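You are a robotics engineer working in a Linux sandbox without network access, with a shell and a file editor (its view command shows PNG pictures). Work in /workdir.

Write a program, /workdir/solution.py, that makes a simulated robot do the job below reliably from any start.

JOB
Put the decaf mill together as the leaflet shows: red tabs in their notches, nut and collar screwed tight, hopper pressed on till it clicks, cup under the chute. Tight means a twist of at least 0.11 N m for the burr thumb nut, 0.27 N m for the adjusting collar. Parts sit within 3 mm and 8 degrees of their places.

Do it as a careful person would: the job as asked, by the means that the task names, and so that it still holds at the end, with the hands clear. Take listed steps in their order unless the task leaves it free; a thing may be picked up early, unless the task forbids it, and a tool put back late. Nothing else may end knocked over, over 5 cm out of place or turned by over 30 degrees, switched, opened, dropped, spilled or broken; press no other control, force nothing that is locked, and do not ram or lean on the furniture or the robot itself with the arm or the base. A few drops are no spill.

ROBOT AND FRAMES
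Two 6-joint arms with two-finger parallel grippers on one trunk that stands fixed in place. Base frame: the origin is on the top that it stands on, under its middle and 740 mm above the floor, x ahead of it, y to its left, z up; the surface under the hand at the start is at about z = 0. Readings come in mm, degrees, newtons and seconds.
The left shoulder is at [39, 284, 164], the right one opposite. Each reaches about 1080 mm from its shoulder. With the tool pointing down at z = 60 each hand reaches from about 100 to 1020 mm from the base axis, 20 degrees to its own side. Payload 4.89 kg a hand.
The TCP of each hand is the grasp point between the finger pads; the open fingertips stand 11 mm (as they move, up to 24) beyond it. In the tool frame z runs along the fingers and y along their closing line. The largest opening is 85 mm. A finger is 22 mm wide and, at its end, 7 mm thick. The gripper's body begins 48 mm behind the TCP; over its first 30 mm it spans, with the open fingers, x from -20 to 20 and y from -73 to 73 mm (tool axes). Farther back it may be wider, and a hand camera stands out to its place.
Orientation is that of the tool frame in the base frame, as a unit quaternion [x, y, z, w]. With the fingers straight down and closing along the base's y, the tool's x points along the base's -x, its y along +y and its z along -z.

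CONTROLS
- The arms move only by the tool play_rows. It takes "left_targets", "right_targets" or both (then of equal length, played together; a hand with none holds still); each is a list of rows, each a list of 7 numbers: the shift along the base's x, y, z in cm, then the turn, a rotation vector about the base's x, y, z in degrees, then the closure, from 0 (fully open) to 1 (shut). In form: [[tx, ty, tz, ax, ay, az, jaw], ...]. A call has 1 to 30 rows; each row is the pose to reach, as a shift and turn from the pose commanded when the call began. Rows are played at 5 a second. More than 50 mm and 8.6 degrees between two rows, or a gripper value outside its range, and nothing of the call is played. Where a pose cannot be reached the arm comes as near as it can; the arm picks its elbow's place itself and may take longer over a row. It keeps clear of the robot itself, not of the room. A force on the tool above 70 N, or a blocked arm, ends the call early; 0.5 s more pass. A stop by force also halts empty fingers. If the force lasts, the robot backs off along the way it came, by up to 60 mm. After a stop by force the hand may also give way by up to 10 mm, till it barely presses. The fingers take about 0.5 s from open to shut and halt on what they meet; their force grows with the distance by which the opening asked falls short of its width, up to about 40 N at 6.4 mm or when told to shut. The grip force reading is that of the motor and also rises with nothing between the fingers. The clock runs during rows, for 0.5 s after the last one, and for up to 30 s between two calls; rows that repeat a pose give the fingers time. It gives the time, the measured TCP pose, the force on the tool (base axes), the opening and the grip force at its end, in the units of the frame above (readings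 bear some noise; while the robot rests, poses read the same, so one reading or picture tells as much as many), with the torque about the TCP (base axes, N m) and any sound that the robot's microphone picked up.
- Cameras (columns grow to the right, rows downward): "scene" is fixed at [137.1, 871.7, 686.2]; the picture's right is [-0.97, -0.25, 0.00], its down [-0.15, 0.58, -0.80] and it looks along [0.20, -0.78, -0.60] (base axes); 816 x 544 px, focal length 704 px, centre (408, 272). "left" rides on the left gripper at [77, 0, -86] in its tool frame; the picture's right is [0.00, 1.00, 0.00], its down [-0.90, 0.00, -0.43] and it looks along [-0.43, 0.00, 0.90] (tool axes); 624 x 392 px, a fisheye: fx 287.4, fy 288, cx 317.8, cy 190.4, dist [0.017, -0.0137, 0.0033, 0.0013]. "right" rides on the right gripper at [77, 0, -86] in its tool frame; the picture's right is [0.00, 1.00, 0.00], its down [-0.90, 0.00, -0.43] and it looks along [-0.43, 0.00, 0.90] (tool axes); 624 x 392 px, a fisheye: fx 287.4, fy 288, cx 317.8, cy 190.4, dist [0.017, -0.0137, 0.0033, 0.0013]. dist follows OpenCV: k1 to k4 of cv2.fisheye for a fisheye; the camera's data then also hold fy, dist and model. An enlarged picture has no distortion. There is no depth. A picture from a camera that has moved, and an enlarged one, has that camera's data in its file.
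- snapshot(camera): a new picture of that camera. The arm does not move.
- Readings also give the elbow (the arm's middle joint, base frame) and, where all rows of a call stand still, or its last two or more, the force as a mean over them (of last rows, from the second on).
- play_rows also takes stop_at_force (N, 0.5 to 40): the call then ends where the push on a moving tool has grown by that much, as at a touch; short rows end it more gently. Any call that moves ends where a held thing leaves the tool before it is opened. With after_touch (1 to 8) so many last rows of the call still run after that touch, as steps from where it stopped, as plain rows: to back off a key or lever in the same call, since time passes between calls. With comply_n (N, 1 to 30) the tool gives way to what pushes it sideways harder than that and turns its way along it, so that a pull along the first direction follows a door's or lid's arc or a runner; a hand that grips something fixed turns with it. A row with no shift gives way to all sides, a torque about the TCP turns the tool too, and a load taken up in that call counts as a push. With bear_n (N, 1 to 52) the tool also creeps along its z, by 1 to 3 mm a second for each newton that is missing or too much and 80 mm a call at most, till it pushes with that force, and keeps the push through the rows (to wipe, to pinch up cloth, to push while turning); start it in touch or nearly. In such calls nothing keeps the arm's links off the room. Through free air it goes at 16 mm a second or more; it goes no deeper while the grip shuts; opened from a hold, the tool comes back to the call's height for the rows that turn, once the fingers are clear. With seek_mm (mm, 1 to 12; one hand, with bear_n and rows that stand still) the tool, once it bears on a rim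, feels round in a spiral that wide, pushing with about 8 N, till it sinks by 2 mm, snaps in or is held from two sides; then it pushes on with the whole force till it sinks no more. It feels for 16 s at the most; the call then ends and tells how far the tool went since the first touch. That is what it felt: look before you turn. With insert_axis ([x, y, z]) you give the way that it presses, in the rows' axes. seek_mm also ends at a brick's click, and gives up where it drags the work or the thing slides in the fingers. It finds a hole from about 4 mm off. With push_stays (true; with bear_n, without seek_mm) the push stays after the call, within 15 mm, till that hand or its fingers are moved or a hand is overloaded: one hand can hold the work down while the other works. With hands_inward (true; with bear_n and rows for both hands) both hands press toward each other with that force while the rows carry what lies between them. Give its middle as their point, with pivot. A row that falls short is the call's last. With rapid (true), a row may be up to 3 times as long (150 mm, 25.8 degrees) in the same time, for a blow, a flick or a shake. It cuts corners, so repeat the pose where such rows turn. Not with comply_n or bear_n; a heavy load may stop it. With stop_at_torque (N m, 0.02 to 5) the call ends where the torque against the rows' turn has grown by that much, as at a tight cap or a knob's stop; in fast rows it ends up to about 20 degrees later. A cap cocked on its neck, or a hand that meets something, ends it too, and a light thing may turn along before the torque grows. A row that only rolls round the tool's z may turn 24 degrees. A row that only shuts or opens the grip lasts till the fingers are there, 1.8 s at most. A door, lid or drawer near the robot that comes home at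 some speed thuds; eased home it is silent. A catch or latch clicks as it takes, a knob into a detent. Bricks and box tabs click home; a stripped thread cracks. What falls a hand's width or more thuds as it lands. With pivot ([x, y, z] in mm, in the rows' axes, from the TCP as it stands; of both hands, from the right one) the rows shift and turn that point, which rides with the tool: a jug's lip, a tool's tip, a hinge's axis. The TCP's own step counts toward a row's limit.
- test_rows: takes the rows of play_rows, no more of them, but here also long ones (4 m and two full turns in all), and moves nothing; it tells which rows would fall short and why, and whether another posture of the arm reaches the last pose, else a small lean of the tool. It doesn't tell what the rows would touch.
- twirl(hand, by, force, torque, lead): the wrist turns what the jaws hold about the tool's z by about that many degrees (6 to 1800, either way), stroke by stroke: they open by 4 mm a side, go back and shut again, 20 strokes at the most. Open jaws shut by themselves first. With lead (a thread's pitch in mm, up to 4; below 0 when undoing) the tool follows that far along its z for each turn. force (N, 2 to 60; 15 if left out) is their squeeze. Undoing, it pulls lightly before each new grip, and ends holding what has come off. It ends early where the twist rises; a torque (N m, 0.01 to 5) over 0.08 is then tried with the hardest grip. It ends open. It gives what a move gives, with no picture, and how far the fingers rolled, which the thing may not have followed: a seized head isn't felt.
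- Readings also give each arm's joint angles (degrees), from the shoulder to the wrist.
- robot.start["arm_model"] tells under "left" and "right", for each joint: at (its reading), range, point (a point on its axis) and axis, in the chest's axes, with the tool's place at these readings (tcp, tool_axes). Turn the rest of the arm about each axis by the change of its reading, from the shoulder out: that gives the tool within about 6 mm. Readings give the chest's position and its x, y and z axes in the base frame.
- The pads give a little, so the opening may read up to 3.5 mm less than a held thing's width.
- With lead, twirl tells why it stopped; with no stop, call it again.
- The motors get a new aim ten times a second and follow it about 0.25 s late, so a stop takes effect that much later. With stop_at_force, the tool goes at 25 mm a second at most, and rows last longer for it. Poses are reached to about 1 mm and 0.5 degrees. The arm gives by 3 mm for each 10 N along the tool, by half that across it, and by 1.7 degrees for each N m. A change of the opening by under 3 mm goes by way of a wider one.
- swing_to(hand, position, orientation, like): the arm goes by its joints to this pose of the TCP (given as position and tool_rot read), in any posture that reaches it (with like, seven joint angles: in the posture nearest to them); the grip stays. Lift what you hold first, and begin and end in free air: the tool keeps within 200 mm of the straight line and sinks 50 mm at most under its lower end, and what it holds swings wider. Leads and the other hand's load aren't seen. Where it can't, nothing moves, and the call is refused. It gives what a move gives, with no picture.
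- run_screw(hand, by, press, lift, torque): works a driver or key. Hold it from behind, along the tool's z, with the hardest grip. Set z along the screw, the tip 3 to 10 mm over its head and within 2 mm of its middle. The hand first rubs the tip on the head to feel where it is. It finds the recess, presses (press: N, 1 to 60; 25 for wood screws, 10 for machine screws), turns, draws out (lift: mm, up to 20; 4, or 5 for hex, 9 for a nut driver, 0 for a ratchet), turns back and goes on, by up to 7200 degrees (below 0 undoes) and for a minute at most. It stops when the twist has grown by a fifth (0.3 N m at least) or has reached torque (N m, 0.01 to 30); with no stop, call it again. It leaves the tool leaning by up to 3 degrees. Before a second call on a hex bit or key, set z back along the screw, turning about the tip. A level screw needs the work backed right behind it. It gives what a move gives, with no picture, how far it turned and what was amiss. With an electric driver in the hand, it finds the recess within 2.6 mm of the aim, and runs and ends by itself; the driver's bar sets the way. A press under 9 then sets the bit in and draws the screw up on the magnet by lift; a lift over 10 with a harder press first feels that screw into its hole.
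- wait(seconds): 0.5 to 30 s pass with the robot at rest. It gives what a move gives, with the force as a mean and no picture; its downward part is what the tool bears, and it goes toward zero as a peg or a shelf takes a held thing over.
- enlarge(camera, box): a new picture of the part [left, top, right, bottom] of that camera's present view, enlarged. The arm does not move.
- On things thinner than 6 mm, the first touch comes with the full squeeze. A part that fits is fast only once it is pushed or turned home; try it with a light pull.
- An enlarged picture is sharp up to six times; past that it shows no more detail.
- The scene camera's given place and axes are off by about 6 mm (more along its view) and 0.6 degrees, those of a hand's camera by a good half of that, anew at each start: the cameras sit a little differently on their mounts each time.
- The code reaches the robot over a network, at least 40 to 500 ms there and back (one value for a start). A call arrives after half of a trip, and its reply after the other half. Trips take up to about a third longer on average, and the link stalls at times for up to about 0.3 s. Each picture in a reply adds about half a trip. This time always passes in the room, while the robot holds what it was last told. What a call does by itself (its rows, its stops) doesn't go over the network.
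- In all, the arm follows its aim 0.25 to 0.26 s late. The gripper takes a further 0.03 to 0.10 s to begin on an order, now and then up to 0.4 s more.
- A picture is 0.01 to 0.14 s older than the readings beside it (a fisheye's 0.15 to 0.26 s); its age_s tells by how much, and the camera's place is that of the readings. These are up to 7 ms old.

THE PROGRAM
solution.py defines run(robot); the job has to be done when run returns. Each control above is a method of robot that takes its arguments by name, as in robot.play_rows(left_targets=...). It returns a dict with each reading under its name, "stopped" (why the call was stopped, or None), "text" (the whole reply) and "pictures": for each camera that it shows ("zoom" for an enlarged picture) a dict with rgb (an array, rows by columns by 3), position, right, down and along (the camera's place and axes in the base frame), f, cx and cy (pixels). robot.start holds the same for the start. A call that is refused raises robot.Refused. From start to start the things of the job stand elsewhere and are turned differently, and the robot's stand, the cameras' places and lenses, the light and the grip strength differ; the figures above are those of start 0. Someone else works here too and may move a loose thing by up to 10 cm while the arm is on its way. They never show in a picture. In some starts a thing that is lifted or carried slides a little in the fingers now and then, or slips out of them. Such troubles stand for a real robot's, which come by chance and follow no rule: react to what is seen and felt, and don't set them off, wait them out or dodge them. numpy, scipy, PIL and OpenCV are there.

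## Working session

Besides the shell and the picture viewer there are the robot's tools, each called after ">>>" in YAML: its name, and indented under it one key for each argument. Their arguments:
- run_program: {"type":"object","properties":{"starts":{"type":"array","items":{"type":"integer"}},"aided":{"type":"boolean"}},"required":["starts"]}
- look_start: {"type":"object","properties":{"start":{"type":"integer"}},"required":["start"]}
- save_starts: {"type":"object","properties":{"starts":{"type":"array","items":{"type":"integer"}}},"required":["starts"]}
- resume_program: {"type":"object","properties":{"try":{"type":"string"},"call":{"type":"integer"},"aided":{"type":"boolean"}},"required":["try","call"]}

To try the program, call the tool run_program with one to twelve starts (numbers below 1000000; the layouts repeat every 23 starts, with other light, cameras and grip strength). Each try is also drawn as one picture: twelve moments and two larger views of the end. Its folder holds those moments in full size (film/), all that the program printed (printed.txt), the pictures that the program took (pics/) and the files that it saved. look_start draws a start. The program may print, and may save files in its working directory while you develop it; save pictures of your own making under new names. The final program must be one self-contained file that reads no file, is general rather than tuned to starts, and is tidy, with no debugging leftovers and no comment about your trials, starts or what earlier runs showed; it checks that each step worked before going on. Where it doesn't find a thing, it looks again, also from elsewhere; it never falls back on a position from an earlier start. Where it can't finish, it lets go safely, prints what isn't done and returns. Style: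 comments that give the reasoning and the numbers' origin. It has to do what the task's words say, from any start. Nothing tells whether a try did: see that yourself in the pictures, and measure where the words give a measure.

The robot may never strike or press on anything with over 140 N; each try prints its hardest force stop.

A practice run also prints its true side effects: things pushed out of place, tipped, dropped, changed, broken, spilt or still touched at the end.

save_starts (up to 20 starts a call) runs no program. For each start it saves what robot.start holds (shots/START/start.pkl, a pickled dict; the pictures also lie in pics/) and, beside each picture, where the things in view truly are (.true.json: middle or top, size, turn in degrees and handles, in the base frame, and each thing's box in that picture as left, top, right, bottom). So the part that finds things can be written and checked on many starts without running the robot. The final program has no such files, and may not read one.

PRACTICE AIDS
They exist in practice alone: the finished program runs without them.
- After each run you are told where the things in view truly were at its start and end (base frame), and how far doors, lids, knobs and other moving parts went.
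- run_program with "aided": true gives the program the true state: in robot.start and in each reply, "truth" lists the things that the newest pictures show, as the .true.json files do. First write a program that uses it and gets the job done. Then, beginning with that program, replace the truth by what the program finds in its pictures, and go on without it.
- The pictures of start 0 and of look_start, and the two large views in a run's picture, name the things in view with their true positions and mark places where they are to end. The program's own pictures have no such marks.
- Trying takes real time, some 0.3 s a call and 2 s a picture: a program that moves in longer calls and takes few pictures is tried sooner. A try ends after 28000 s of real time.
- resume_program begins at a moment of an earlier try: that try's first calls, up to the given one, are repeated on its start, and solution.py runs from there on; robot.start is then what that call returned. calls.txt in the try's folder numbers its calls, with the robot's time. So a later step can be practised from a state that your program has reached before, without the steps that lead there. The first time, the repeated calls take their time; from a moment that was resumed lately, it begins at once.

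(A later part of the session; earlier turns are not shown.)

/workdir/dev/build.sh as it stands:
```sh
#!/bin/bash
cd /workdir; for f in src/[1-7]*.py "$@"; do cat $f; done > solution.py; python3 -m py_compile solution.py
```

```bash
cd /workdir && cat src/6_scene.py
```

```text
# ---------------------------------------------------------------------------------------------
# The scene: where things are, and the looking that finds it out.
# ---------------------------------------------------------------------------------------------

STANDING = 40  # degrees; on the edge of a board a part that stands leans by up to 30
ANY_WAY = directions((0, 25, 70, 92, 115, 155, 180), 28)


def upright(yaw):
    """The tool pointing down, rolled by `yaw` about the vertical."""
    return turn(yaw * Z) @ DOWN


def corners(pose, box):
    return pose(list(itertools.product(*zip(*box))))


def drum(pose, radius, height):
    return Block(pose, (-radius, -radius, 0), (radius, radius, height), round=True)


class Scene:
    CRUISE = 95  # height of all travel: the tallest loose part, askew on a board, reaches 88

    def __init__(self, rig):
        self.rig = rig
        self.at = {}  # name: pose of the foot of each loose part
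        self.fitted = []  # names of the parts that are in their places
        self.mill, self.leaflet, self.boards = None, None, []
        self.calibrated = set()
        self.table_tone = {}  # hand: the bare table as that camera sees it
        # Till the room has been seen, the hands go no lower and no farther ahead than they start.
        starts = np.array([rig.tool(hand).p for hand in HANDS])
        rig.floor = starts[:, 2].min() - 30
        rig.fence(starts[:, 0].max() + 70)

    # --- bookkeeping

    def note(self, name, pose):
        self.at[name] = pose
        self.rig.room[name] = [drum(pose, PARTS[name].shape.radius, PARTS[name].shape.height)]

    def forget(self, name):
        self.at.pop(name, None)
        self.rig.room.pop(name, None)

    def note_mill(self, pose):
        self.mill = Pose(pose.p * [1, 1, 0], turn(heading(pose.R[:, 0]) * Z))
        self.rig.room["mill"] = [Block(self.mill, *box) for box in (PLATE, BODY, CHUTE)]
        self.rig.room["stack"] = [drum(self.mill, 28, 136), drum(self.mill, 4, 167)] + [
            drum(self.place_of(name), PARTS[name].shape.radius, PARTS[name].shape.height) for name in self.fitted]

    def place_of(self, name):
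        return self.mill @ Pose((HOLDER * (name == "cup"), 0, PARTS[name].seat))

    def top(self):
        return max([167] + [PARTS[name].seat + PARTS[name].shape.height for name in self.fitted])

    def slabs(self):
        """The flat things that a part can stand on, the table first."""
        return ([Block(Pose(), (-2000, -2000, -500), (2000, 2000, 0))]
                + [Block(board, *BOARD_BOX) for board in self.boards] + [Block(self.mill, *PLATE)])

    def on_ground(self, places):
        """The places, each at the height of what lies under it."""
        level = places * [1, 1, 0]
        heights = [np.where(slab.distance(level + Z) < 0, 2 * slab.half[2], 0) for slab in self.slabs()[1:]]
        return level + np.max(heights, axis=0)[:, None] * Z

    # --- the whole table

    def overview(self, shift):
        """Eight pictures that cover the table from the robot's feet to the wall, most of it from
        two sides; the robot itself is blanked in them."""
        rig, pictures = self.rig, []
        ball = unit(corners(Pose(), ((-1, -1, -1), (1, 1, 1))).tolist() + [*np.eye(3), *-np.eye(3)])
        for hand, x, pitch in (("left", 440, -5), ("right", 440, -5), ("right", 300, 20), ("left", 300, 20)):
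            rig.open_wide(hand)
            rig.travel(hand, Pose(np.add((x, 170, 380), shift) * MIRROR[hand], turn(pitch * Y) @ DOWN))
            for left in (98, 298):
                picture = rig.enlarge(hand, (left, 0, left + 240, 240))
                for block in MAST[:3] + FEET:
                    picture.blank(corners(block.local.inverse(), block.half * [[-0.8, -0.8, -1], [0.8, 0.8, 1]]))
                for box in finger_boxes(picture.gap):
                    picture.blank(corners(picture.tool, box))
                for arm in HANDS:
                    centres, radii, link = arm_balls(arm, rig.joints(arm), hand_balls(85))
                    for centre, radius in itertools.compress(zip(centres[0], radii), (link < 3) | (arm != hand)):
                        picture.blank(centre + 0.9 * radius * ball)
                pictures.append(picture)
        return pictures

    def survey(self, shift, wanted, fallen):
        """Find all that there is; gives the poses that the wanted part may have, the likeliest first."""
        pictures = self.overview(shift)
        if not (self.find_leaflet(pictures) and self.find_mill(pictures, (330, 0, 0), (300, 420))):
            return []
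        self.find_boards(pictures)
        for hand in HANDS:
            if hand not in self.calibrated:
                self.calibrate(hand)
        return self.find_parts(pictures, wanted, fallen)

    def seek(self, name, fallen, at_mill):
        """Find a part, looking again from other places if need be, and checking from close by.

        One that has `fallen` may lie any way up; one lost `at_mill` is first sought on the mill."""
        if at_mill and self.find_on_mill(name):
            return
        for shift in ((0, 0, 0), (-40, 90, 20), (-60, -80, 40)):
            for pose in self.survey(shift, name, fallen or any(shift))[:4]:
                self.note(name, pose)
                with contextlib.suppress(Trouble):
                    return self.examine(HANDS[int(pose.p[1] < 0)], name)
                self.forget(name)
            if self.mill and self.find_on_mill(name):
                return
        missing = "leaflet" if self.leaflet is None else "mill" if self.mill is None else PARTS[name].title
        raise Trouble(f"the {missing} is nowhere to be seen")

    def find_leaflet(self, pictures):
        places = grid((480, 100, 0), (220, 400), 8)
        score, pose = best_places(pictures, LEAFLET, spun(range(-12, 13, 3)), places, 5)[0]
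        if score > 0.35:
            self.leaflet = pose
            self.rig.room["leaflet"] = [Block(pose @ FACE, *FACE_BOX)]
            self.rig.fence(pose.p[0] + 205)  # the easel is 195 deep, and the wall is behind it
        return self.leaflet is not None

    def find_mill(self, pictures, middle, reach):
        """The round seat gives the place, whichever way the mill is turned; its outline the turn."""
        whole = mill_shape(self.fitted, outline=True)
        spots = best_places(pictures, mill_shape(self.fitted), [Pose()], grid(middle, reach, 4), 2.5, count=2)
        score, pose = max((best_places(pictures, whole, spun(range(0, 360, 5)), grid(spot.p, 4, 4), 3)[0]
                           for _, spot in spots), key=lambda match: match[0])
        if score < 0.33:
            return False
        pose = fit(pictures, whole, pose, [5, 5, 0.1, 0.01, 0.01, 4], (4, 2, 1)).pose
        # Unless it has been moved, its place is better known from close by.
        if self.mill is None or max(norm(pose(x * X) - self.mill(x * X)) for x in (0, HOLDER)) > 6:
            self.note_mill(pose)
        self.rig.floor = self.CRUISE
        return True

    def find_boards(self, pictures):
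        matches = best_places(pictures, BOARD, spun(range(-12, 13, 3)), grid((330, 0, 0), (240, 440), 8), 5, 2, 180)
        self.boards = [fit(pictures, BOARD, pose, [8, 8, 0.1, 0.01, 0.01, 3], (8, 4, 2)).pose
                       for score, pose in matches if score > 0.45]

    def likeness(self, pictures, name):
        """A bonus for searches: how far (0 to 0.6) the pictures show the part's colour at each place."""
        part = PARTS[name]

        def bonus(R, places):
            total, seen = 0, 0.3
            for picture in pictures:
                pixels = picture.project(places[:, None] + part.skin @ R.T)[0]
                shown = sample(picture.open, pixels) * np.all((pixels > 0) & (pixels < picture.size), axis=-1)
                off = (tone(sample(picture.rgb, pixels)) - self.table_tone[picture.hand] - part.tone) / part.tone_spread
                total += np.mean(shown * np.exp(-0.5 * np.sum(off ** 2, axis=-1)), axis=1)
                seen += shown.mean(axis=1)
            return 0.6 * total / seen
        return bonus

    def find_parts(self, pictures, wanted, fallen):
        for picture in pictures:
            picture.blank(corners(self.leaflet @ FACE, ((0, -210, 0), (305, 210, 0))))
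            for box in (BODY, CHUTE, ((-30, -30, 125), (30, 30, self.top() - 20))):
                picture.blank(corners(self.mill, box))
        places = self.on_ground(grid((290, 0, 0), (360, 520), 4))
        bare = places[places[:, 2] == 0][::7]
        for hand in HANDS:
            self.table_tone[hand] = np.median(np.vstack([
                tone(picture.colours(bare[picture.shows(bare) & (sample(picture.open, picture.project(bare)[0]) > 0)]))
                for picture in pictures if picture.hand == hand]), axis=0)
        matches = []
        for name, part in PARTS.items():
            self.forget(name)
            if name not in self.fitted:
                axes = ANY_WAY if fallen and name == wanted else [Z]
                bonus = self.likeness(pictures, name)
                for _, pose in best_places(pictures, part.shape, [part.shape.resting(axis) for axis in axes],
                                           places, 2.5, 4, 30, bonus):
                    near = [turned for turned in directions((0, 15, 30, 90, 180), 17) if angle(turned, pose.axis) < 35]
                    local = grid(pose(part.middle) * [1, 1, 0], 6, 2)
                    matches.append((name, *best_places(
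                        pictures, part.shape, [part.shape.resting(axis) for axis in near + [pose.axis]],
                        np.vstack([local, local + 8 * Z, self.on_ground(local)]), 1.5, bonus=bonus)[0]))
        # The surest matches go first, and no two parts can be in one place.
        chances = []
        for name, score, pose in sorted(matches, key=lambda match: -match[1]):
            taken = any(norm((pose(PARTS[name].middle) - place(PARTS[rival].middle))[:2])
                        < 0.7 * (PARTS[name].shape.radius + PARTS[rival].shape.radius) for rival, place in self.at.items())
            if score > 0.55 and not taken:
                chances += [pose] * (name == wanted)
                if name not in self.at:
                    self.note(name, pose)
        return chances

    # --- close looks

    def viewpoints(self, hand, points, distances, pitches, ignore, off_axis=()):
        """Tool poses that the arm can take to see the points, each with the share in plain view."""
        rig = self.rig
        views = [rig.aiming(hand, points.mean(axis=0), upright(yaw) @ turn(pitch * Y), distance, *off_axis)
                 for yaw in range(0, 360, 20) for pitch in pitches for distance in distances]
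        views = list(itertools.compress(views, rig.rate(hand, views, partner=False) > rig.ROOMY + 2))
        if not views:
            raise Trouble(f"the {hand} camera cannot get a view")
        blocks = [block for name, some in rig.room.items() if name not in ignore for block in some] + MAST + FEET
        eyes = np.array([view(rig.camera[hand].p) for view in views])[:, None]
        hidden = [hidden_by([(-block.half, block.half)], block.local(points + 0 * eyes), block.local(eyes))
                  for block in blocks]
        return views, 1 - np.any(hidden, axis=0).mean(axis=1)

    def pictures_of(self, hand, points, radius, ignore, pitches=(0, -18)):
        """One close picture after the other, each from a new side."""
        rig, middle, rays = self.rig, points.mean(axis=0), []
        rig.open_wide(hand)
        views, plain = self.viewpoints(hand, points, (180, 215, 250, 300), pitches, ignore)
        eyes = np.array([view(rig.camera[hand].p) for view in views]) - middle
        while True:
            novelty = [min([45] + [angle(eye, ray) for ray in rays]) / 45 for eye in eyes]
            best = np.argmax(3 * plain + 2 * np.array(novelty) - np.linalg.norm(eyes, axis=1) / 150
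                             - rig.effort(hand, views) / 250)
            rig.travel(hand, views[best])
            rays.append(eyes[best])
            yield rig.photo(hand, middle, radius)

    def calibrate(self, hand):
        """Find a camera's true mount: the one with which views of the seat agree. They are taken
        from all sides, from near and far, and with the seat in the middle or far off to a side."""
        rig, shape, fits = self.rig, mill_shape(), []
        point = self.mill(148 * Z)
        rig.open_wide(hand)
        for roll, pitch, distance, *off_axis in ((0, 25, 340), (0, 0, 150), (100, 5, 270, 12, 30), (100, 0, 190),
                                                 (0, -20, 190), (-100, 0, 190), (-100, 5, 270, 12, -30)):
            views = self.viewpoints(hand, point[None], (distance, distance + 50), (pitch,), ("stack",), off_axis)[0]
            rig.travel(hand, min(views, key=lambda view: abs(joints_for(hand, view)[5] - roll) + view.p[2] / 2))
            picture = rig.photo(hand, point, 42)
            # A picture alone puts the seat somewhere within the errors of the mount, most of all in depth.
            across, ray = grid((0, 0, 0), 15, 1.2) @ picture.eye.R.T, unit(point - picture.eye.p)
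            fits.append(max((fit([picture], shape, best_places([picture], shape, [self.mill], across + depth * ray, 1)[0][1],
                                 [5, 5, 5, 0.01, 0.01, 2], (1.5, 1, 0.6)) for depth in range(-18, 19, 6)),
                            key=lambda found: found.merit))
        matches, pose = [found.matches[0].settled(found.pose) for found in fits if found.support > 0.4], self.mill
        if len(matches) < 5:
            raise Trouble(f"the {hand} camera does not see the mill where it was")
        for _ in range(4):
            pose = improve(matches, pose, self.mill, [10, 10, 0.3, 0.01, 0.01, 2], 0.2, with_mount=True)
        found = fit([match.picture for match in matches], shape, pose, [2, 2, 1, 0.01, 0.01, 3], (1, 0.6))
        if found.support < 0.4:
            rig.mounts[hand] = Pose()
            raise Trouble(f"the {hand} camera's views of the mill do not agree")
        self.note_mill(found.pose)
        self.calibrated.add(hand)

    def covers(self, pose):
        """What may hide a loose part at this pose: the mill, if the part is on it."""
        return [(mill_shape(self.fitted), self.mill)] if pose.p[2] > 100 else []

    def accept(self, name, found):
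        """Take a fit of a loose part as its place, if the pictures bear out its edges and colour."""
        part, pose = PARTS[name], found.pose
        likeness = self.likeness([match.picture for match in found.matches], name)(pose.R, pose.p[None])[0]
        if found.support < 1.2 * part.clear or likeness < 0.1 * (pose.p[2] < 100):
            self.forget(name)
            raise Trouble(f"the {part.title} is not where it was")
        if name == "seal" and pose.axis[2] < 0:  # it is the same both ways up
            pose = pose.turned(turn(180 * pose.R[:, 0]), pose(part.middle))
        if angle(pose.axis, Z) < 3.5:  # nothing here rests at so small a slant: it stands flat
            pose = pose.turned(swing(pose.axis, Z), pose(part.middle))
            level = min((0, BOARD_BOX[1][2], PLATE[1][2]), key=lambda z: abs(z - pose.p[2]))
            pose = pose.shifted(Z * (level - pose.p[2]) * (abs(level - pose.p[2]) < 2.5))
        self.note(name, pose)

    def examine(self, hand, name):
        """Two close pictures of a loose part give its place and its attitude; the ring may take
        more, till a tab shows. Gives the pictures."""
        part, guess = PARTS[name], self.at[name]
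        low = guess.p[2] - part.shape.resting(guess.axis).p[2]
        source = self.pictures_of(hand, guess(part.skin + Z), part.shape.span + 14, (name, "stack"),
                                  (-18,) if name == "ring" else (0, -18))
        pictures = [next(source), next(source)]
        # The survey may have taken it for the wrong way up, or a board's thickness too high or low.
        axes = [axis for axis in directions(range(0, 181, 10), 11) if abs(axis @ guess.axis) > 0.8]
        local = grid(guess(part.middle) * [1, 1, 0], 10, 1.5)
        places = np.vstack([local + z * Z for z in ((0, 8) if low < 11 else (low - 3, low, low + 3))])
        rough = best_places(pictures, part.shape, [part.shape.resting(axis) for axis in axes], places, 1, 4, 7)
        rough, covers = [guess] + [pose for _, pose in rough], self.covers(guess)
        found = max((pin_down(pictures, part.shape, pose, covers) for pose in rough), key=lambda match: match.merit)
        while part.clear < found.support < 1.4 * part.clear and len(pictures) < 4:
            pictures.append(next(source))  # a chance likeness does not last from other sides
            found = max((pin_down(pictures, part.shape, pose, covers) for pose in rough), key=lambda match: match.merit)
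        self.accept(name, found)
        while name == "ring" and angle(self.at[name].axis, Z) < STANDING:
            turned = with_tabs_seen(pictures, self.at[name])
            if turned:
                self.note(name, turned)
                break
            if len(pictures) == 5:
                raise Trouble("the ring's red tabs do not show")
            pictures.append(next(source))
        return pictures

    def confirm(self, hand, name, pictures):
        """A last picture from just over the part: it must still be there, and is measured better."""
        part, pose = PARTS[name], self.at[name]
        picture = self.rig.photo(hand, pose(part.middle), part.shape.span + 8)
        found = fit([picture], part.shape, pose, [1, 1, 1, 2, 2, 0.01], (1.5, 1, 0.6), self.covers(pose))
        if found.support >= part.clear:
            found = fit(pictures + [picture], part.shape, pose, [2, 2, 2, 4, 4, 0.01], (1.2, 0.6), self.covers(pose))
        self.accept(name, found)

    def look_at_mill(self, hand):
        """Measure the mill again with the camera of the hand that is to work on it, as the two
        arms' readings differ by a millimetre. The wide picture gives its turn."""
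        rig, seat, whole = self.rig, mill_shape(self.fitted), mill_shape(self.fitted, outline=True)
        pictures = [rig.photo(hand, self.mill(145 * Z), 45), rig.photo(hand, self.mill((35, 0, 50)), 130)]
        covers = [(PARTS[rig.held[hand][0]].shape, rig.tool(hand) @ rig.held[hand][1])]
        rough = best_places(pictures[:1], seat, [self.mill], grid((0, 0, 0), 9, 0.9), 0.8)[0][1]
        rough = best_places(pictures[1:], whole, [rough @ turned for turned in spun(range(-20, 21))], np.zeros((1, 3)), 1.2)[0][1]
        rough = fit(pictures, whole, rough, [2, 2, 0.1, 0.01, 0.01, 2], (1.5, 0.8), covers).pose
        found = fit(pictures[:1], seat, rough, [1, 1, 0.1, 0.01, 0.01, 0.3], (0.8, 0.6), covers)
        if found.support < 0.25:
            raise Trouble("the mill is not where it was")
        self.note_mill(found.pose)

    def look_at_holder(self, hand):
        """Measure the cup's place by the plate's edges round it, looking past the cup in the hand."""
        rig, place = self.rig, self.place_of("cup")
        points = place([(x, y, 2) for x in (0, 23, 46) for y in (-54, 0, 54)])
        views, plain = self.viewpoints(hand, points, (210, 250, 300), (-15, 0, 15, 30), (), (20,))
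        heights = np.array([view.p[2] for view in views])
        rig.travel(hand, views[np.argmax(6 * plain - heights / 150 - rig.effort(hand, views) / 300)])
        picture = rig.photo(hand, place(10 * X), 80)
        covers = [(mill_shape(self.fitted), self.mill), (PARTS["cup"].shape, picture.tool @ rig.held[hand][1])]
        rough = best_places([picture], APRON, [place @ turned for turned in spun(range(-4, 5))], grid((0, 0, 0), 8, 1), 1)[0][1]
        found = fit([picture], APRON, rough, [2, 2, 0.1, 0.01, 0.01, 1], (1.6, 1, 0.7), covers)
        if found.support < 0.3:
            raise Trouble("the mill is not where it was")
        self.note_mill(found.pose @ Pose(-HOLDER * X))

    def inspect(self, hand, name):
        """Look from aside at a part that has been let go of: does it sit in its place?

        Its height has been felt already; this shows that the fingers left it there. The mill may
        have been nudged meanwhile, so the part is judged against the mill in the same picture."""
        part, place = PARTS[name], self.place_of(name)
        picture = next(self.pictures_of(hand, place(part.skin + Z * part.middle), part.shape.span + 16, ("stack", name), (-12,)))
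        stack, mill = mill_shape(self.fitted, outline=name == "cup"), self.mill
        if name != "cup":
            mill = best_places([picture], mill_shape(self.fitted + [name]), [mill], grid((0, 0, 0), 4, 0.8), 0.7)[0][1]
        place = mill @ self.mill.inverse() @ place
        found = fit([picture], part.shape, place, [0.7, 0.7, 1, 2, 2, 0.01], covers=[(stack, mill)])
        return found.support > 0.9 * part.clear and norm(found.pose.p - place.p) < 2.6 and angle(found.pose.axis, Z) < 6

    def find_on_mill(self, name):
        """Look for a part on top of the mill, or for the cup on its plate."""
        part, place = PARTS[name], self.place_of(name)
        hand = HANDS[int(place.p[1] < 0)]
        source = self.pictures_of(hand, place(circle(30, 15, 10)), part.shape.span + 45, ("stack", name))
        pictures = [next(source), next(source)]
        heights = np.arange(part.seat, part.entry + 6, 4)
        centred = np.vstack([grid(place.p * [1, 1, 0] + z * Z, 12, 2) for z in heights])
        astray = np.vstack([grid(place.p * [1, 1, 0] + z * Z, 48, 3) for z in {min(125, part.seat), *heights[::2]}])
        bonus, rough = self.likeness(pictures, name), []
        for axes, places in ((directions((0, 10, 20, 30), 11), centred), (ANY_WAY, astray)):
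            rough += best_places(pictures, part.shape, [part.shape.resting(axis) for axis in axes], places, 1.5, 3, 10, bonus)
        covers = [(mill_shape(self.fitted), self.mill)]
        found = max((pin_down(pictures, part.shape, pose, covers) for _, pose in rough), key=lambda match: match.merit)
        with contextlib.suppress(Trouble):
            self.accept(name, found)
        return name in self.at


def with_tabs_seen(pictures, ring):
    """The ring's pose, turned so that its red tabs lie on its y axis; None if no picture shows one."""
    radius, height, width = TAB
    best = (0, 0)
    for picture in pictures:
        points = ring(circle(radius, height, 360))
        facing = np.sum(unit(picture.eye.p - points) * (circle(1, 0, 360) @ ring.R.T), axis=1)
        # Wood is warm too, but only on a tab does red stand far above green: by 0.4 to 0.8 here.
        red = np.max(np.log(picture.colours([points, points - 1.5 * ring.axis]) + 25) @ [1, -1.6, 0.6], axis=0)
        red = np.clip((red - np.median(red) - 0.12) / 0.12, 0, 1) * (facing > 0.12) * picture.shows(points)
        share = np.mean([np.roll(red, k) for k in range(-(width // 2), width // 2 + 1)], axis=0)
        middle = share.argmax()
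        near = wrap(np.arange(360) - middle)
        if share[middle] > 0.7:  # of those that show a tab, the most frontal picture is the truest
            best = max(best, (facing[middle], middle + np.average(near, weights=red * (np.abs(near) < width))))
    return ring @ Pose(R=turn(wrap(best[1] - 90, 180) * Z)) if best[0] else None
```

```bash
cd /workdir && head -c 29000 src/7_job.py
```

```text
# ---------------------------------------------------------------------------------------------
# The job. Each part is looked at, taken, brought over the mill, set in, driven home, let go of
# and looked at again. Whatever goes wrong on the way raises Trouble, and the step starts afresh.
# ---------------------------------------------------------------------------------------------

# Height of the foot where the thread takes, its pitch, and the twist to end with: a third or
# more above what the task calls tight (0.11 and 0.27 N m). Both threads are right-handed.
THREADS = {"nut": (164, 1.25, 0.17), "collar": (133, 2.0, 0.36)}
TRIES = 8  # for each part; one that lies upside down takes three
LEAN_OVER, LEAN_UNDER = 58, 36  # how far the hand can lean at the table, its camera over or under it


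class Grasp:
    """A hand that closes on a part to `width`; `local` is the tool's pose in the part's frame."""

    def __init__(self, hand, local, width, merit):
        self.hand, self.local, self.width, self.merit = hand, local, width, merit
        self.opening = min(width + 12, 85)

    def on(self, part, slabs):
        """The tool's pose, and by how much it had to be drawn back to clear the ground."""
        tool = part @ self.local
        tips = np.vstack([tool([(x, side * (gap / 2 + y), tip_reach(gap)) for x in (-11, 0, 11) for y in (-1, 9)
                                for side in (-1, 1)]) for gap in (self.width, self.opening)])
        backs = np.arange(0, 30, 0.5)
        clear = np.min([slab.distance(tips - backs[:, None, None] * tool.axis).min(axis=1) for slab in slabs], axis=0)
        back = backs[np.argmax(clear >= 1.4)]
        return tool.shifted(-back * tool.axis), back


class Job:
    def __init__(self, robot):
        self.rig = Rig(robot)
        self.scene = Scene(self.rig)
        self.failed = []  # hand and tool pose of grasps that led to trouble
        self.hand, self.grasp = None, None  # the hand at work, and its latest grasp
        self.misjudged = np.zeros(3)  # by how much its camera errs about the part that it holds
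        self.handled = False  # whether the part in question has been touched yet
        self.lost_at_mill = False  # and whether it was over the mill when that went wrong

    def run(self):
        for name, part in PARTS.items():
            if name in self.scene.fitted:
                continue
            self.failed, self.handled, self.lost_at_mill = [], False, False
            for _ in range(TRIES):
                try:
                    if self.mount(name):
                        break
                except Trouble as trouble:
                    print(f"{part.title}: {trouble}")
                    self.scene.forget(name)
                    self.recover()
            if name not in self.scene.fitted:
                break
            print(f"{part.title}: in place")
            for _ in range(3):
                if "hopper" in self.scene.fitted and not self.rig.latched:
                    with contextlib.suppress(Trouble):
                        self.click_again()
        for hand in HANDS:
            with contextlib.suppress(Trouble):
                self.rig.withdraw(hand)
        missing = [part.title for name, part in PARTS.items() if name not in self.scene.fitted]
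        if "hopper" in self.scene.fitted and not self.rig.latched:
            missing.append("the hopper's click")
        print("Not done: " + ", ".join(missing) if missing else "The mill is put together.")

    def mount(self, name):
        """Gives True when the part is in place, False if it has only been turned over so far."""
        scene = self.scene
        if name not in scene.at:
            scene.seek(name, self.handled, self.lost_at_mill)
        lay = self.take(name)
        if angle(lay.axis, Z) > STANDING:
            self.lift()
            self.set_down()
            return False
        if name == "cup":
            self.lift()
            self.serve()
        else:
            if not (self.begun(name, lay) and self.goes_in(name)):
                self.lift()
                self.set_in(name)
            self.drive_home(name)
        self.let_go()
        # The clear hopper hardly shows on the mill, but its click says that it is in its place.
        if not (name == "hopper" or scene.inspect(self.hand, name) or scene.inspect(other(self.hand), name)):
            raise Trouble("it is not seen to sit in its place")
        scene.fitted.append(name)
        scene.note_mill(scene.mill)
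        return True

    def begun(self, name, pose):
        """Whether a part is on its way into its place, so that it must not be pulled at."""
        off = pose.p - self.scene.place_of(name).p
        return norm(off[:2]) < 3 and angle(pose.axis, Z) < 6 and pose.p[2] < PARTS[name].entry - 1.5

    def recover(self):
        """Empty the hand, without dropping what it holds, and bring it up into free air."""
        rig, hand = self.rig, self.hand
        if hand is None:
            return
        self.lost_at_mill = self.handled and norm((rig.tool(hand).p - self.scene.mill.p)[:2]) < 130
        for attempt in range(4):
            with contextlib.suppress(Trouble):
                rig.call("wait", seconds=1.0)  # for what has fallen to come to rest
                if rig.held[hand] and rig.gap(hand) > self.grasp.width - 5 and attempt < 3:
                    name, pose = rig.held[hand][0], rig.tool(hand) @ rig.held[hand][1]
                    if attempt == 2:  # no free spot can be reached: down, till it rests on something
                        rig.line(hand, rig.tool(hand).shifted(-Z * pose.p[2]), 4, stop_at_force=3)
                    elif not self.begun(name, pose):
                        self.lift()
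                        return self.set_down()
                return self.let_go()

    # --- taking a part

    def ways_to_grip(self, name, hand):
        part, pose, grasps = PARTS[name], self.scene.at[name], []
        if angle(pose.axis, Z) > STANDING:
            # It is turned over about the closing line, so the tool leans away from where the top is to go.
            width, needed = 2 * part.shape.radius, self.turning_over(name, pose.axis)
            ways = range(0, 360, 20) if pose.axis[2] < -0.97 else [heading(pose.axis)]
            for way, lean, side in itertools.product(ways, (0, 15, 27, 36, 46, 56), (0, 180)):
                R = turn(way * Z) @ turn(lean * Y) @ upright(side)
                tool = Pose(pose(part.waist) - R[:, 2] * (tip_reach(width) - min(part.shape.radius / 3, 8)), R)
                turned = min(lean + (LEAN_OVER if side else LEAN_UNDER), needed)
                grasps.append(Grasp(hand, pose.inverse() @ tool, width, (turned - needed) / 2 - abs(lean - needed / 2) / 10))
            return grasps
        # Next to the mill the hand must lean away from it, and with the cup away from the chute.
        # Next to a board's edge it helps to grip with one side of the pads.
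        styles = [(0, 0), (0, 5), (0, -5), (14, 6), (-14, -6), (28, 6), (-28, -6), (42, 6), (-42, -6)]
        for lean, aside in [(lean, 0) for lean in (18, 30, 45, 60, -30, -45, -60)] if name == "cup" else styles:
            R = DOWN @ turn(-lean * Y)
            crossing = (part.tips + (11 - abs(aside)) * abs(np.sin(np.radians(lean))) * (name != "cup")) * Z
            grip = Pose(crossing - R @ (aside, 0, tip_reach(part.width)), R)
            merit = -abs(lean) / 5 - abs(aside) / 2
            if name == "cup":
                grip = grip.shifted(10 * (Z + grip.axis))
                merit += self.cup_route(hand, grip)[0]
            # The ring is best held with a tab toward the camera, which can then check its turn.
            grasps += [Grasp(hand, turned @ grip, part.width, merit + 5 * abs(turned.R[1, 0]) * (name == "ring"))
                       for turned in spun(range(0, 360, 15))]
        return grasps

    @staticmethod
    def turning_over(name, axis):
        """How far a fallen part is turned in one go: it falls the last 15 degrees by itself. One
        that is upside down is laid on its side first, unless it is too flat to lie there."""
        shape = PARTS[name].shape
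        return min(angle(axis, Z) - 15, 80 if shape.height > 1.15 * shape.radius else 112)

    def approach(self, name, tool):
        """Poses on the way to a grasp: over it, where the last picture is taken, and at it."""
        pose, shape = self.scene.at[name], PARTS[name].shape
        rims = pose(np.vstack([circle(radius, z, 12) for radius, z in shape.rims]))
        clear = tip_reach(0) + 4 - np.min((rims - tool.p) @ tool.axis)
        poses = [tool.shifted(-back * tool.axis) for back in (clear + 16, clear, clear / 2, 0)]
        return [poses[0].shifted(Z * rise) for rise in (70, 35)] + poses

    def choose_grasp(self, name, preferred=None):
        """The grasp that best combines its own merit with room, depth and a wrist in mid range."""
        rig, part, pose, slabs = self.rig, PARTS[name], self.scene.at[name], self.scene.slabs()
        grasps = [grasp for hand in HANDS for grasp in self.ways_to_grip(name, hand)]
        for grasp in grasps:
            grasp.merit += 2 * np.tanh(pose.p[1] * MIRROR[grasp.hand][1] / 100) + 5 * (grasp.hand == preferred) - sum(
                8 * np.exp(-norm(turn_of(pose.R @ grasp.local.R @ R.T)) / 40) for hand, R in self.failed if hand == grasp.hand)
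        best, chosen = -np.inf, None
        for grasp in sorted(grasps, key=lambda grasp: -grasp.merit):
            if grasp.merit <= best:
                break
            tool, back = grasp.on(pose, slabs)
            merit = grasp.merit - 25 * back / (part.shape.height - part.tips)
            if merit > best and back < 0.6 * (part.shape.height - part.tips):
                room = rig.rate(grasp.hand, self.approach(name, tool) + [tool.shifted(45 * Z), tool.shifted(90 * Z)],
                                carried=hand_balls(grasp.opening), partner=False, floor=-15,
                                ignore=(name, "stack") if pose.p[2] > 100 else (name,)).min()
                merit += min(room - 10, 0) - abs(joints_for(grasp.hand, tool)[5]) / 60 if room > 1 else -np.inf
                best, chosen = (merit, grasp) if merit > best else (best, chosen)
        if chosen is None:
            raise Trouble("no hand can get at it")
        return chosen

    def take(self, name):
        """Close a hand on the part, where it lies; gives its pose."""
        rig, scene, pictures, hand = self.rig, self.scene, {}, None
        for _ in range(8):
            grasp = self.choose_grasp(name, hand)
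            self.hand = hand = grasp.hand
            if hand not in pictures:  # a hand goes only by what its own camera has seen
                pictures[hand] = scene.examine(hand, name)
                continue
            self.grasp, way = grasp, self.approach(name, grasp.on(scene.at[name], scene.slabs())[0])
            self.failed.append((hand, way[0].R))
            rig.travel(hand, way[0], way)
            rig.grip(hand, grasp.opening)
            if rig.allows(hand, way):
                break
        else:
            raise Trouble("the arm cannot get down to it")
        rig.glide(hand, way[2], stop_at_force=6)
        scene.confirm(hand, name, pictures[hand])
        pose = scene.at[name]
        tool = grasp.on(pose, scene.slabs())[0]
        over = self.approach(name, tool)[3]
        rig.glide(hand, over, 8)
        rig.settle(hand, over)
        self.handled = True
        if rig.line(hand, tool, 4, stop_at_force=5):
            if norm(rig.tool(hand).p - tool.p) > 3.5:
                raise Trouble("the fingers met something on the way down")
            tool = rig.tool(hand).shifted(-1.2 * tool.axis)  # they touch the ground
        rig.settle(hand, tool)
        rig.grip(hand, 0)
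        if abs(rig.gap(hand) - grasp.width) > 3.5:
            raise Trouble(f"the fingers closed to {rig.gap(hand):.0f} mm, not {grasp.width:.0f}")
        # The pads centre the part between them and set it square.
        held = rig.tool(hand).inverse() @ pose
        held = held.turned(swing(held.axis, held.axis * [1, 0, 1]), held(PARTS[name].middle))
        rig.held[hand] = name, Pose(held.p * [1, 0, 1], held.R)
        scene.forget(name)
        # One picture misjudges distance by up to 2 mm. Now, before the part can slide, that error shows.
        held, seen = rig.held[hand][1], self.seen_in_hand()
        ray = unit(held(PARTS[name].middle) - rig.camera[hand].p)
        self.misjudged = ray * np.clip((seen.p - held.p) @ ray, -2.5, 2.5)
        return pose

    def lift(self):
        """Raise the held part straight up, clear of the table's things, or of the mill if it is over that."""
        rig, hand = self.rig, self.hand
        tool = rig.tool(hand)
        foot = (tool @ rig.held[hand][1]).p
        local = self.scene.mill.inverse()(foot)
        if foot[2] > 100 and norm(local[:2]) < 80:
            rig.glide(hand, tool.shifted(Z * max(self.scene.top() + 22 - foot[2], 1)), 8, stop_at_force=12)
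        elif foot[2] < 70 and norm(local[:2] - (HOLDER, 0)) < 24:  # from under the chute
            rig.glide(hand, tool.shifted(Z * (22 - foot[2])), 4)
            rig.glide(hand, rig.tool(hand).shifted(self.scene.mill.R[:, 0] * (HOLDER + 30 - local[0])), 8)
        else:
            rig.glide(hand, tool.shifted(12 * Z), 6)
        rig.rise(hand)

    def seen_in_hand(self):
        """How the part sits in the fingers: as it was gripped, unless another pose, slid or
        swung between the pads, fits clearly better."""
        rig, hand = self.rig, self.hand
        name, held = rig.held[hand]
        part = PARTS[name]
        picture = rig.photo(hand, (rig.tool(hand) @ held)(part.middle), part.shape.span + 10)
        tool = picture.tool
        found = fit([picture], part.shape, tool @ held, [2, 2, 2, 1.5, 1.5, 0.01], (1.5, 1, 0.6))
        pads = Z * (tip_reach(rig.gap(hand)) - 6)
        stances = [tool @ held.turned(turn(swung * Y), pads) for swung in range(-30, 31, 3)]
        slides = np.array([(x, 0, z) for x in np.arange(-8, 8.1, 0.8) for z in np.arange(-6, 12.1, 1.5)]) @ tool.R.T
        for _, pose in best_places([picture], part.shape, stances, slides, 0.7, 3, 2):
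            slid = fit([picture], part.shape, pose, [2, 2, 2, 2, 2, 0.01], (1.5, 1, 0.6))
            found = slid if slid.support > 1.15 * found.support else found
        if found.support < 0.8 * part.clear:
            raise Trouble("it is not seen in the fingers")
        return tool.inverse() @ (name == "ring" and with_tabs_seen([picture], found.pose) or found.pose)

    def look_in_hand(self):
        (name, held), seen = self.rig.held[self.hand], self.seen_in_hand().shifted(-self.misjudged)
        # The clear hopper's faint edges place it worse than its grasp does, unless it has slid far.
        if name != "hopper" or norm(seen.p - held.p) > 2.5 or angle(seen.axis, held.axis) > 3:
            self.rig.held[self.hand] = name, seen

    @staticmethod
    def way_out(tool):
        return [tool.shifted(rise * Z - 25 * tool.axis) for rise in (0, 35, 70)]

    def let_go(self):
        """Open a little and draw the fingers back into free air."""
        rig, hand = self.rig, self.hand
        held, rig.held[hand] = rig.held[hand], None
        rig.grip(hand, min(max(rig.gap(hand), self.grasp.width if self.grasp else 0) + 8, 85))
        tool = rig.tool(hand)
        if tool.p[2] < rig.floor:
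            rig.glide(hand, self.way_out(tool)[0], 8)
        elif self.scene.mill and norm((tool.p - self.scene.mill.p)[:2]) < 80:
            top = max(self.scene.top(), (tool @ held[1]).p[2] + PARTS[held[0]].shape.height if held else 0)
            rig.glide(hand, tool.shifted(Z * max(top + 45 - tool.p[2], 1)), 8)
        rig.rise(hand)

    def free_spot(self, tool, size):
        """A roomy, level spot nearby for a part of this size. `tool` is the tool's pose when the
        part rests on the origin; gives its pose at the spot."""
        rig, scene, hand = self.rig, self.scene, self.hand
        spots, rim = scene.on_ground(grid((330, 0, 0), (210, 350), 35)), circle(size + 18, 0, 12)
        spots = spots[[np.ptp(scene.on_ground(spot + rim)[:, 2]) == 0 and spot[2] < 10 for spot in spots]]
        space = np.min([block.distance(spots + 5 * Z) for block in MAST + FEET + sum(rig.room.values(), [])], axis=0)
        merit = np.minimum(space, 130) - np.linalg.norm(spots - rig.tool(hand).p, axis=1) / 10
        ranked = [spots[k] for k in np.argsort(-merit) if space[k] > size + 15]
        for enough in (14, 4):
            for spot in ranked:
                options = [Pose(spot) @ turned @ tool for turned in spun(range(0, 360, 30))]
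                room = np.min([rig.rate(hand, [option.shifted(rise * Z) for option in options], partner=False, floor=-20,
                                        carried=hand_balls(rig.gap(hand) + 8)) for rise in (0, 50, 110)], axis=0)
                if room.max() > enough:
                    options = list(itertools.compress(options, room > enough))
                    return options[np.argmin(rig.effort(hand, options))]
        raise Trouble("there is no free spot to put it down")

    def set_down(self):
        """Put the held part on a free spot of the table, turned toward upright as far as the
        hand can lean."""
        rig, scene, hand = self.rig, self.scene, self.hand
        name, held = rig.held[hand]
        part, tool = PARTS[name], rig.tool(hand)
        level = swing(tool.R[:, 1], tool.R[:, 1] * [1, 1, 0]) @ tool.R
        axis = level @ held.axis
        most = self.turning_over(name, axis) if angle(axis, Z) > STANDING else angle(axis, Z)
        ways = [turn(sign * share * level[:, 1]) @ level for share in np.linspace(0, most, 12) for sign in (-1, 1)]
        R = min((R for R in ways if angle(R[:, 2], -Z) < 1 + (LEAN_OVER if R[2, 0] > 0 else LEAN_UNDER) or R is ways[0]),
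                key=lambda R: angle(R @ held.axis, Z) + angle(R[:, 2], -Z) / 20)
        goal = self.free_spot(Pose(part.shape.resting(R @ held.axis).p - R @ held.p, R), part.shape.span)
        rig.travel(hand, goal.shifted(16 * Z), [goal])
        rig.line(hand, goal.shifted(-8 * Z), 2, stop_at_force=3)
        pose = rig.tool(hand) @ held
        self.let_go()
        settled = Z if angle(pose.axis, Z) < 75 else unit(pose.axis * [1, 1, 0])
        scene.note(name, part.shape.resting(settled).shifted(scene.on_ground(pose(part.middle)[None])[0]))

    # --- at the mill

    def foot(self):
        """Where the held part's foot is, in the mill's frame."""
        return (self.scene.mill.inverse() @ self.rig.tool(self.hand) @ self.rig.held[self.hand][1]).p

    def tool_for(self, foot, spin):
        """The tool pose that holds the part upright, with its foot at this place of the mill's frame."""
        return self.scene.mill @ Pose(foot, turn(spin * Z)) @ self.rig.held[self.hand][1].inverse()

    def set_in(self, name):
        """Lower the part into its place till it rests there, or on the start of its thread."""
        rig, scene, hand, part = self.rig, self.scene, self.hand, PARTS[name]
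        height = scene.top() + 24
        for _ in range(3):
            # From 55 mm aside the camera looks past the part, nearly straight down on the seat.
            spins = np.array([0, 180]) if name == "ring" else np.arange(0, 360, 15)
            overs = [self.tool_for(height * Z, spin) for spin in spins]
            views = [over.shifted(15 * Z - 55 * unit(over.R[:, 0] * [1, 1, 0])) for over in overs]
            room = np.min([rig.rate(hand, tools, partner=False, ignore=("stack",)) for tools in
                           (overs, views, [self.tool_for(part.entry * Z, spin) for spin in spins])], axis=0)
            if room.max() < 3:
                raise Trouble("it cannot be brought over the mill as it is held")
            # With the wrist near the middle of its range, it can turn both ways.
            best = np.argmax([min(clear, 16) - abs(joints_for(hand, over)[5]) / 30 if clear >= 3 else -99
                              for clear, over in zip(room, overs)])
            spin = spins[best]
            rig.travel(hand, views[best], [turned for way in (-90, 0, 90) for turned in [self.tool_for(part.seat * Z, spin + way)]])
            scene.look_at_mill(hand)
            rig.glide(hand, self.tool_for(height * Z, spin), 15)
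            before = rig.held[hand][1]
            self.look_in_hand()
            if name == "ring" and before.R[:, 0] @ rig.held[hand][1].R[:, 0] < 0:
                spin += 180
            if self.lower(name, spin):
                return
            self.lift()
        raise Trouble("it does not go into its place")

    def press(self, force, rows=8, **options):
        """Bear straight down; gives how far the part sank."""
        before = self.foot()[2]
        self.rig.bear(self.hand, force, [self.rig.tool(self.hand)] * rows, **options)
        return before - self.foot()[2]

    def holds(self):
        """Whether the part withstands a light pull: 5 mm up would take some 15 N."""
        return bool(self.rig.line(self.hand, self.rig.tool(self.hand).shifted(5 * Z), 1, stop_at_force=4))

    def goes_in(self, name):
        """Bear down lightly till the part sinks no more; is it then where it should be?"""
        part = PARTS[name]
        goal = THREADS[name][0] if name in THREADS else part.seat + 3 * (name == "hopper")
        while self.press(7, int(np.clip(8 + self.foot()[2] - goal, 8, 30))) > 1 and self.foot()[2] > goal + 1:
            pass
        # A part that has missed its fit stands 4 mm too high at least; a threaded one only 2 to 3.
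        return part.seat - 3.5 < self.foot()[2] < goal + 2.3 and (name not in THREADS or self.holds())

    def lower(self, name, spin):
        rig, hand, part = self.rig, self.hand, PARTS[name]
        if self.foot()[2] > 172 and part.entry < 160:  # a wide part first passes over the shaft
            rig.glide(hand, self.tool_for(171 * Z, spin), 8, stop_at_force=8)
        rig.line(hand, self.tool_for((part.entry + 4) * Z, spin), 5, stop_at_force=8)
        if self.foot()[2] > part.entry + 7:
            return False
        rig.settle(hand, self.tool_for((part.entry + 4) * Z, spin))
        if name == "lid":  # at 3 mm a second, as a knock on its rim unlatches the hopper
            rig.line(hand, self.tool_for((part.seat - 1) * Z, spin), 0.6, stop_at_force=2)
        if self.goes_in(name):
            return True
        self.press(9, seek_mm=3)
        for way in (5, -10, 15, -20) if name == "ring" else ():  # its tabs may rest beside their notches
            if self.foot()[2] > part.seat + 2.3:
                tool, foot = rig.tool(hand), self.scene.mill(self.foot())
                rig.bear(hand, 5, [tool.turned(turn(degrees * Z), foot) for degrees in np.linspace(0, way, abs(way))])
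        return self.goes_in(name)

    def drive_home(self, name):
        if name in THREADS:
            self.screw(name)
        for force in (12, 18, 24) if name in ("hopper", "lid") else ():
            if not self.rig.latched:
                self.press(force)
        if name == "hopper" and not self.rig.latched:
            raise Trouble("it does not click home")

    def click_again(self):
        """A push from aside can unlatch the hopper. Press it home with the fingertips: on its rim
        or, shut, on the knob of its lid."""
        rig, scene = self.rig, self.scene
        opening = 0 if "lid" in scene.fitted else 68
        place = scene.mill.p + Z * (scene.top() + tip_reach(opening) + 12)
        hand, tool = max(((hand, Pose(place, upright(yaw))) for hand in HANDS for yaw in range(0, 360, 30)), key=lambda pair:
                         min(rig.rate(pair[0], [pair[1]], partner=False, ignore=("stack",))[0], 25) + (pair[0] == self.hand))
        rig.travel(hand, tool.shifted(30 * Z), [tool])
        rig.grip(hand, opening)
        rig.glide(hand, tool, 8, stop_at_force=5)
        rig.settle(hand, tool)
        rig.bear(hand, 13, [rig.tool(hand)] * 14)
        rig.glide(hand, tool.shifted(30 * Z), 8)

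    def screw(self, name):
        rig, hand, part = self.rig, self.hand, PARTS[name]
        start, pitch, torque = THREADS[name]
        tool = rig.tool(hand)
        # The wrist turns about its own axis, which must be the thread's; else grip the part anew.
        true = Pose([*self.scene.mill.p[:2], self.foot()[2] + part.tips + tip_reach(part.width)],
                    swing(tool.axis, -Z) @ tool.R)
        if norm(true.p - tool.p) > 1.8 or angle(tool.axis, -Z) > 2:
            rig.grip(hand, part.width + 10)
            rig.glide(hand, true, 3)
            rig.settle(hand, true)
        for _ in range(int((start - part.seat) / pitch / 2) + 3):
            stopped = rig.call("twirl", hand=hand, by=720, force=25, torque=torque, lead=pitch)
            rig.jaw[hand] = 1 - rig.gap(hand) / 85
            if "rose to the torque" in (stopped or ""):
                return
        raise Trouble("it does not come tight")

    # --- the cup

    def cup_route(self, hand, grip):
        """The best way to bring the cup under the chute, with the tool at `grip` in the cup's frame:
        its merit, the cup's spin, and the places in the mill's frame that its foot passes.

        It comes down beside the chute and goes in 7 mm up, over the holder's ridge and under the
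        chute's lip."""
        home, routes, tools = np.array([HOLDER, 0, PARTS["cup"].seat]), [], []
        for aside, entry in itertools.product(range(-60, 61, 15), ((112, 0), (104, 30), (104, -30), (82, 46), (82, -46))):
            spin, way = aside - heading(-grip.axis), np.array([(*entry, 120), (*entry, 70), (*entry, 21), home + 7 * Z, home])
            routes.append((-(abs(aside) + abs(entry[1])) / 40, spin, way))
            tools += [self.scene.mill @ Pose(foot, turn(spin * Z)) @ grip for foot in way]
            tools += self.way_out(tools[-1])
        room = self.rig.rate(hand, tools, carried=hand_balls(PARTS["cup"].width + 8), partner=False, floor=0,
                             ignore=("cup",)).reshape(len(routes), -1).min(axis=1)
        return max(((merit + min(clear, 8) if clear > 1 else -np.inf, spin, way)
                    for (merit, spin, way), clear in zip(routes, room)), key=lambda route: route[0])

    def serve(self):
        rig, scene, hand = self.rig, self.scene, self.hand
        scene.look_at_holder(hand)
        self.look_in_hand()
        merit, spin, way = self.cup_route(hand, rig.held[hand][1].inverse())
        if merit == -np.inf:
            raise Trouble("it cannot be brought under the chute as it is held")
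        rig.travel(hand, self.tool_for(way[0], spin), [self.tool_for(foot, spin) for foot in way])
        self.look_in_hand()
        for foot in way[1:4]:
            rig.glide(hand, self.tool_for(foot, spin), 5, stop_at_force=6)
        rig.settle(hand, self.tool_for(way[3], spin))
        rig.line(hand, self.tool_for(way[4] - 4 * Z, spin), 1.5, stop_at_force=3)
        if self.foot()[2] > way[4][2] + 1.8:  # it stands on the holder's ridge
            self.press(8, seek_mm=4)


def run(robot):
    Job(robot).run()
```

```bash
cd /workdir && tail -c +29001 src/7_job.py
```

```text
(no output)
```

```bash
cd /workdir && dev/build.sh dev/trace.py && cat dev/sl.sh && cat dev/tl.py && cat dev/sub.py && ls runs | tail -5
```

```text
#!/bin/bash
# sl.sh run from_pattern nlines [all]
f=/workdir/runs/$1/log.txt
if [ -z "$4" ]; then sed -n "/$2/,\$p" $f | grep -v 'make_way\|\. play.*gap [0-9.]* *$\|\. zoom\|> choose_grasp\|> press\|> goes_in\|> holds\|> confirm\|> look_\|> lift' | sed 's/; the commanded pose.*//; s/stopped in row/row/; s/ truetilt/ tt/; s/ age 0//' | cut -c1-${W:-200} | head -$3
else sed -n "/$2/,\$p" $f | grep -v make_way | sed 's/; the commanded pose.*//; s/stopped in row/row/' | cut -c1-${W:-220} | head -$3; fi
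import sys,glob,json,pickle,time,os,gc
for f in sorted(glob.glob('/workdir/src/[1-7]*.py')): exec(compile(open(f).read(),f,'exec'))
np.set_printoptions(precision=2,suppress=True,linewidth=190)
_t=open('/workdir/dev/trace.py').read(); exec(_t[_t.index('def flat'):_t.index('class Tracing')])
_l=open('/workdir/dev/lib.py').read(); exec(_l[_l.index('def draw'):_l.index('def solve_dims')])
class K:
    def __init__(s,d,i): vars(s).update(d); s.i=i; s.mill=unflat(s.mill); s.at=unflat(s.at); s.held=unflat(s.held); s._p=None
    @property
    def pic(s):
        if s._p is None:
            st=unflat(s.stated); s._p=Picture(dict(rgb=cv2.imdecode(s.jpg,1)[:,:,::-1].copy(),position=st.p,right=st.R[:,0],down=st.R[:,1],along=st.R[:,2],f=s.f,cx=s.centre[0]+.5,cy=s.centre[1]+.5),s.hand,unflat(s.mounts),unflat(s.tool),s.gap)
        return s._p
def load(run): return [K(d,i) for i,d in enumerate(pickle.load(open(f'/workdir/runs/{run}/keep.pkl','rb')))]
def label(im,t): cv2.putText(im,t,(3,14),0,.5,(255,255,0),1); return im
class FakeRobot:
    start=pickle.load(open('/workdir/shots/14/start.pkl','rb'))
def sub(path,*pairs):
    s=open(path).read()
    for a,b in pairs:
        assert s.count(a)==1,(path,a,s.count(a))
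        s=s.replace(a,b)
    open(path,'w').write(s)
def between(path,a,b):
    s=open(path).read(); i=s.index(a); return s[i:s.index(b,i)] if b else s[i:]
026_start5
026_start6
026_start7
026_start8
027_start6
```

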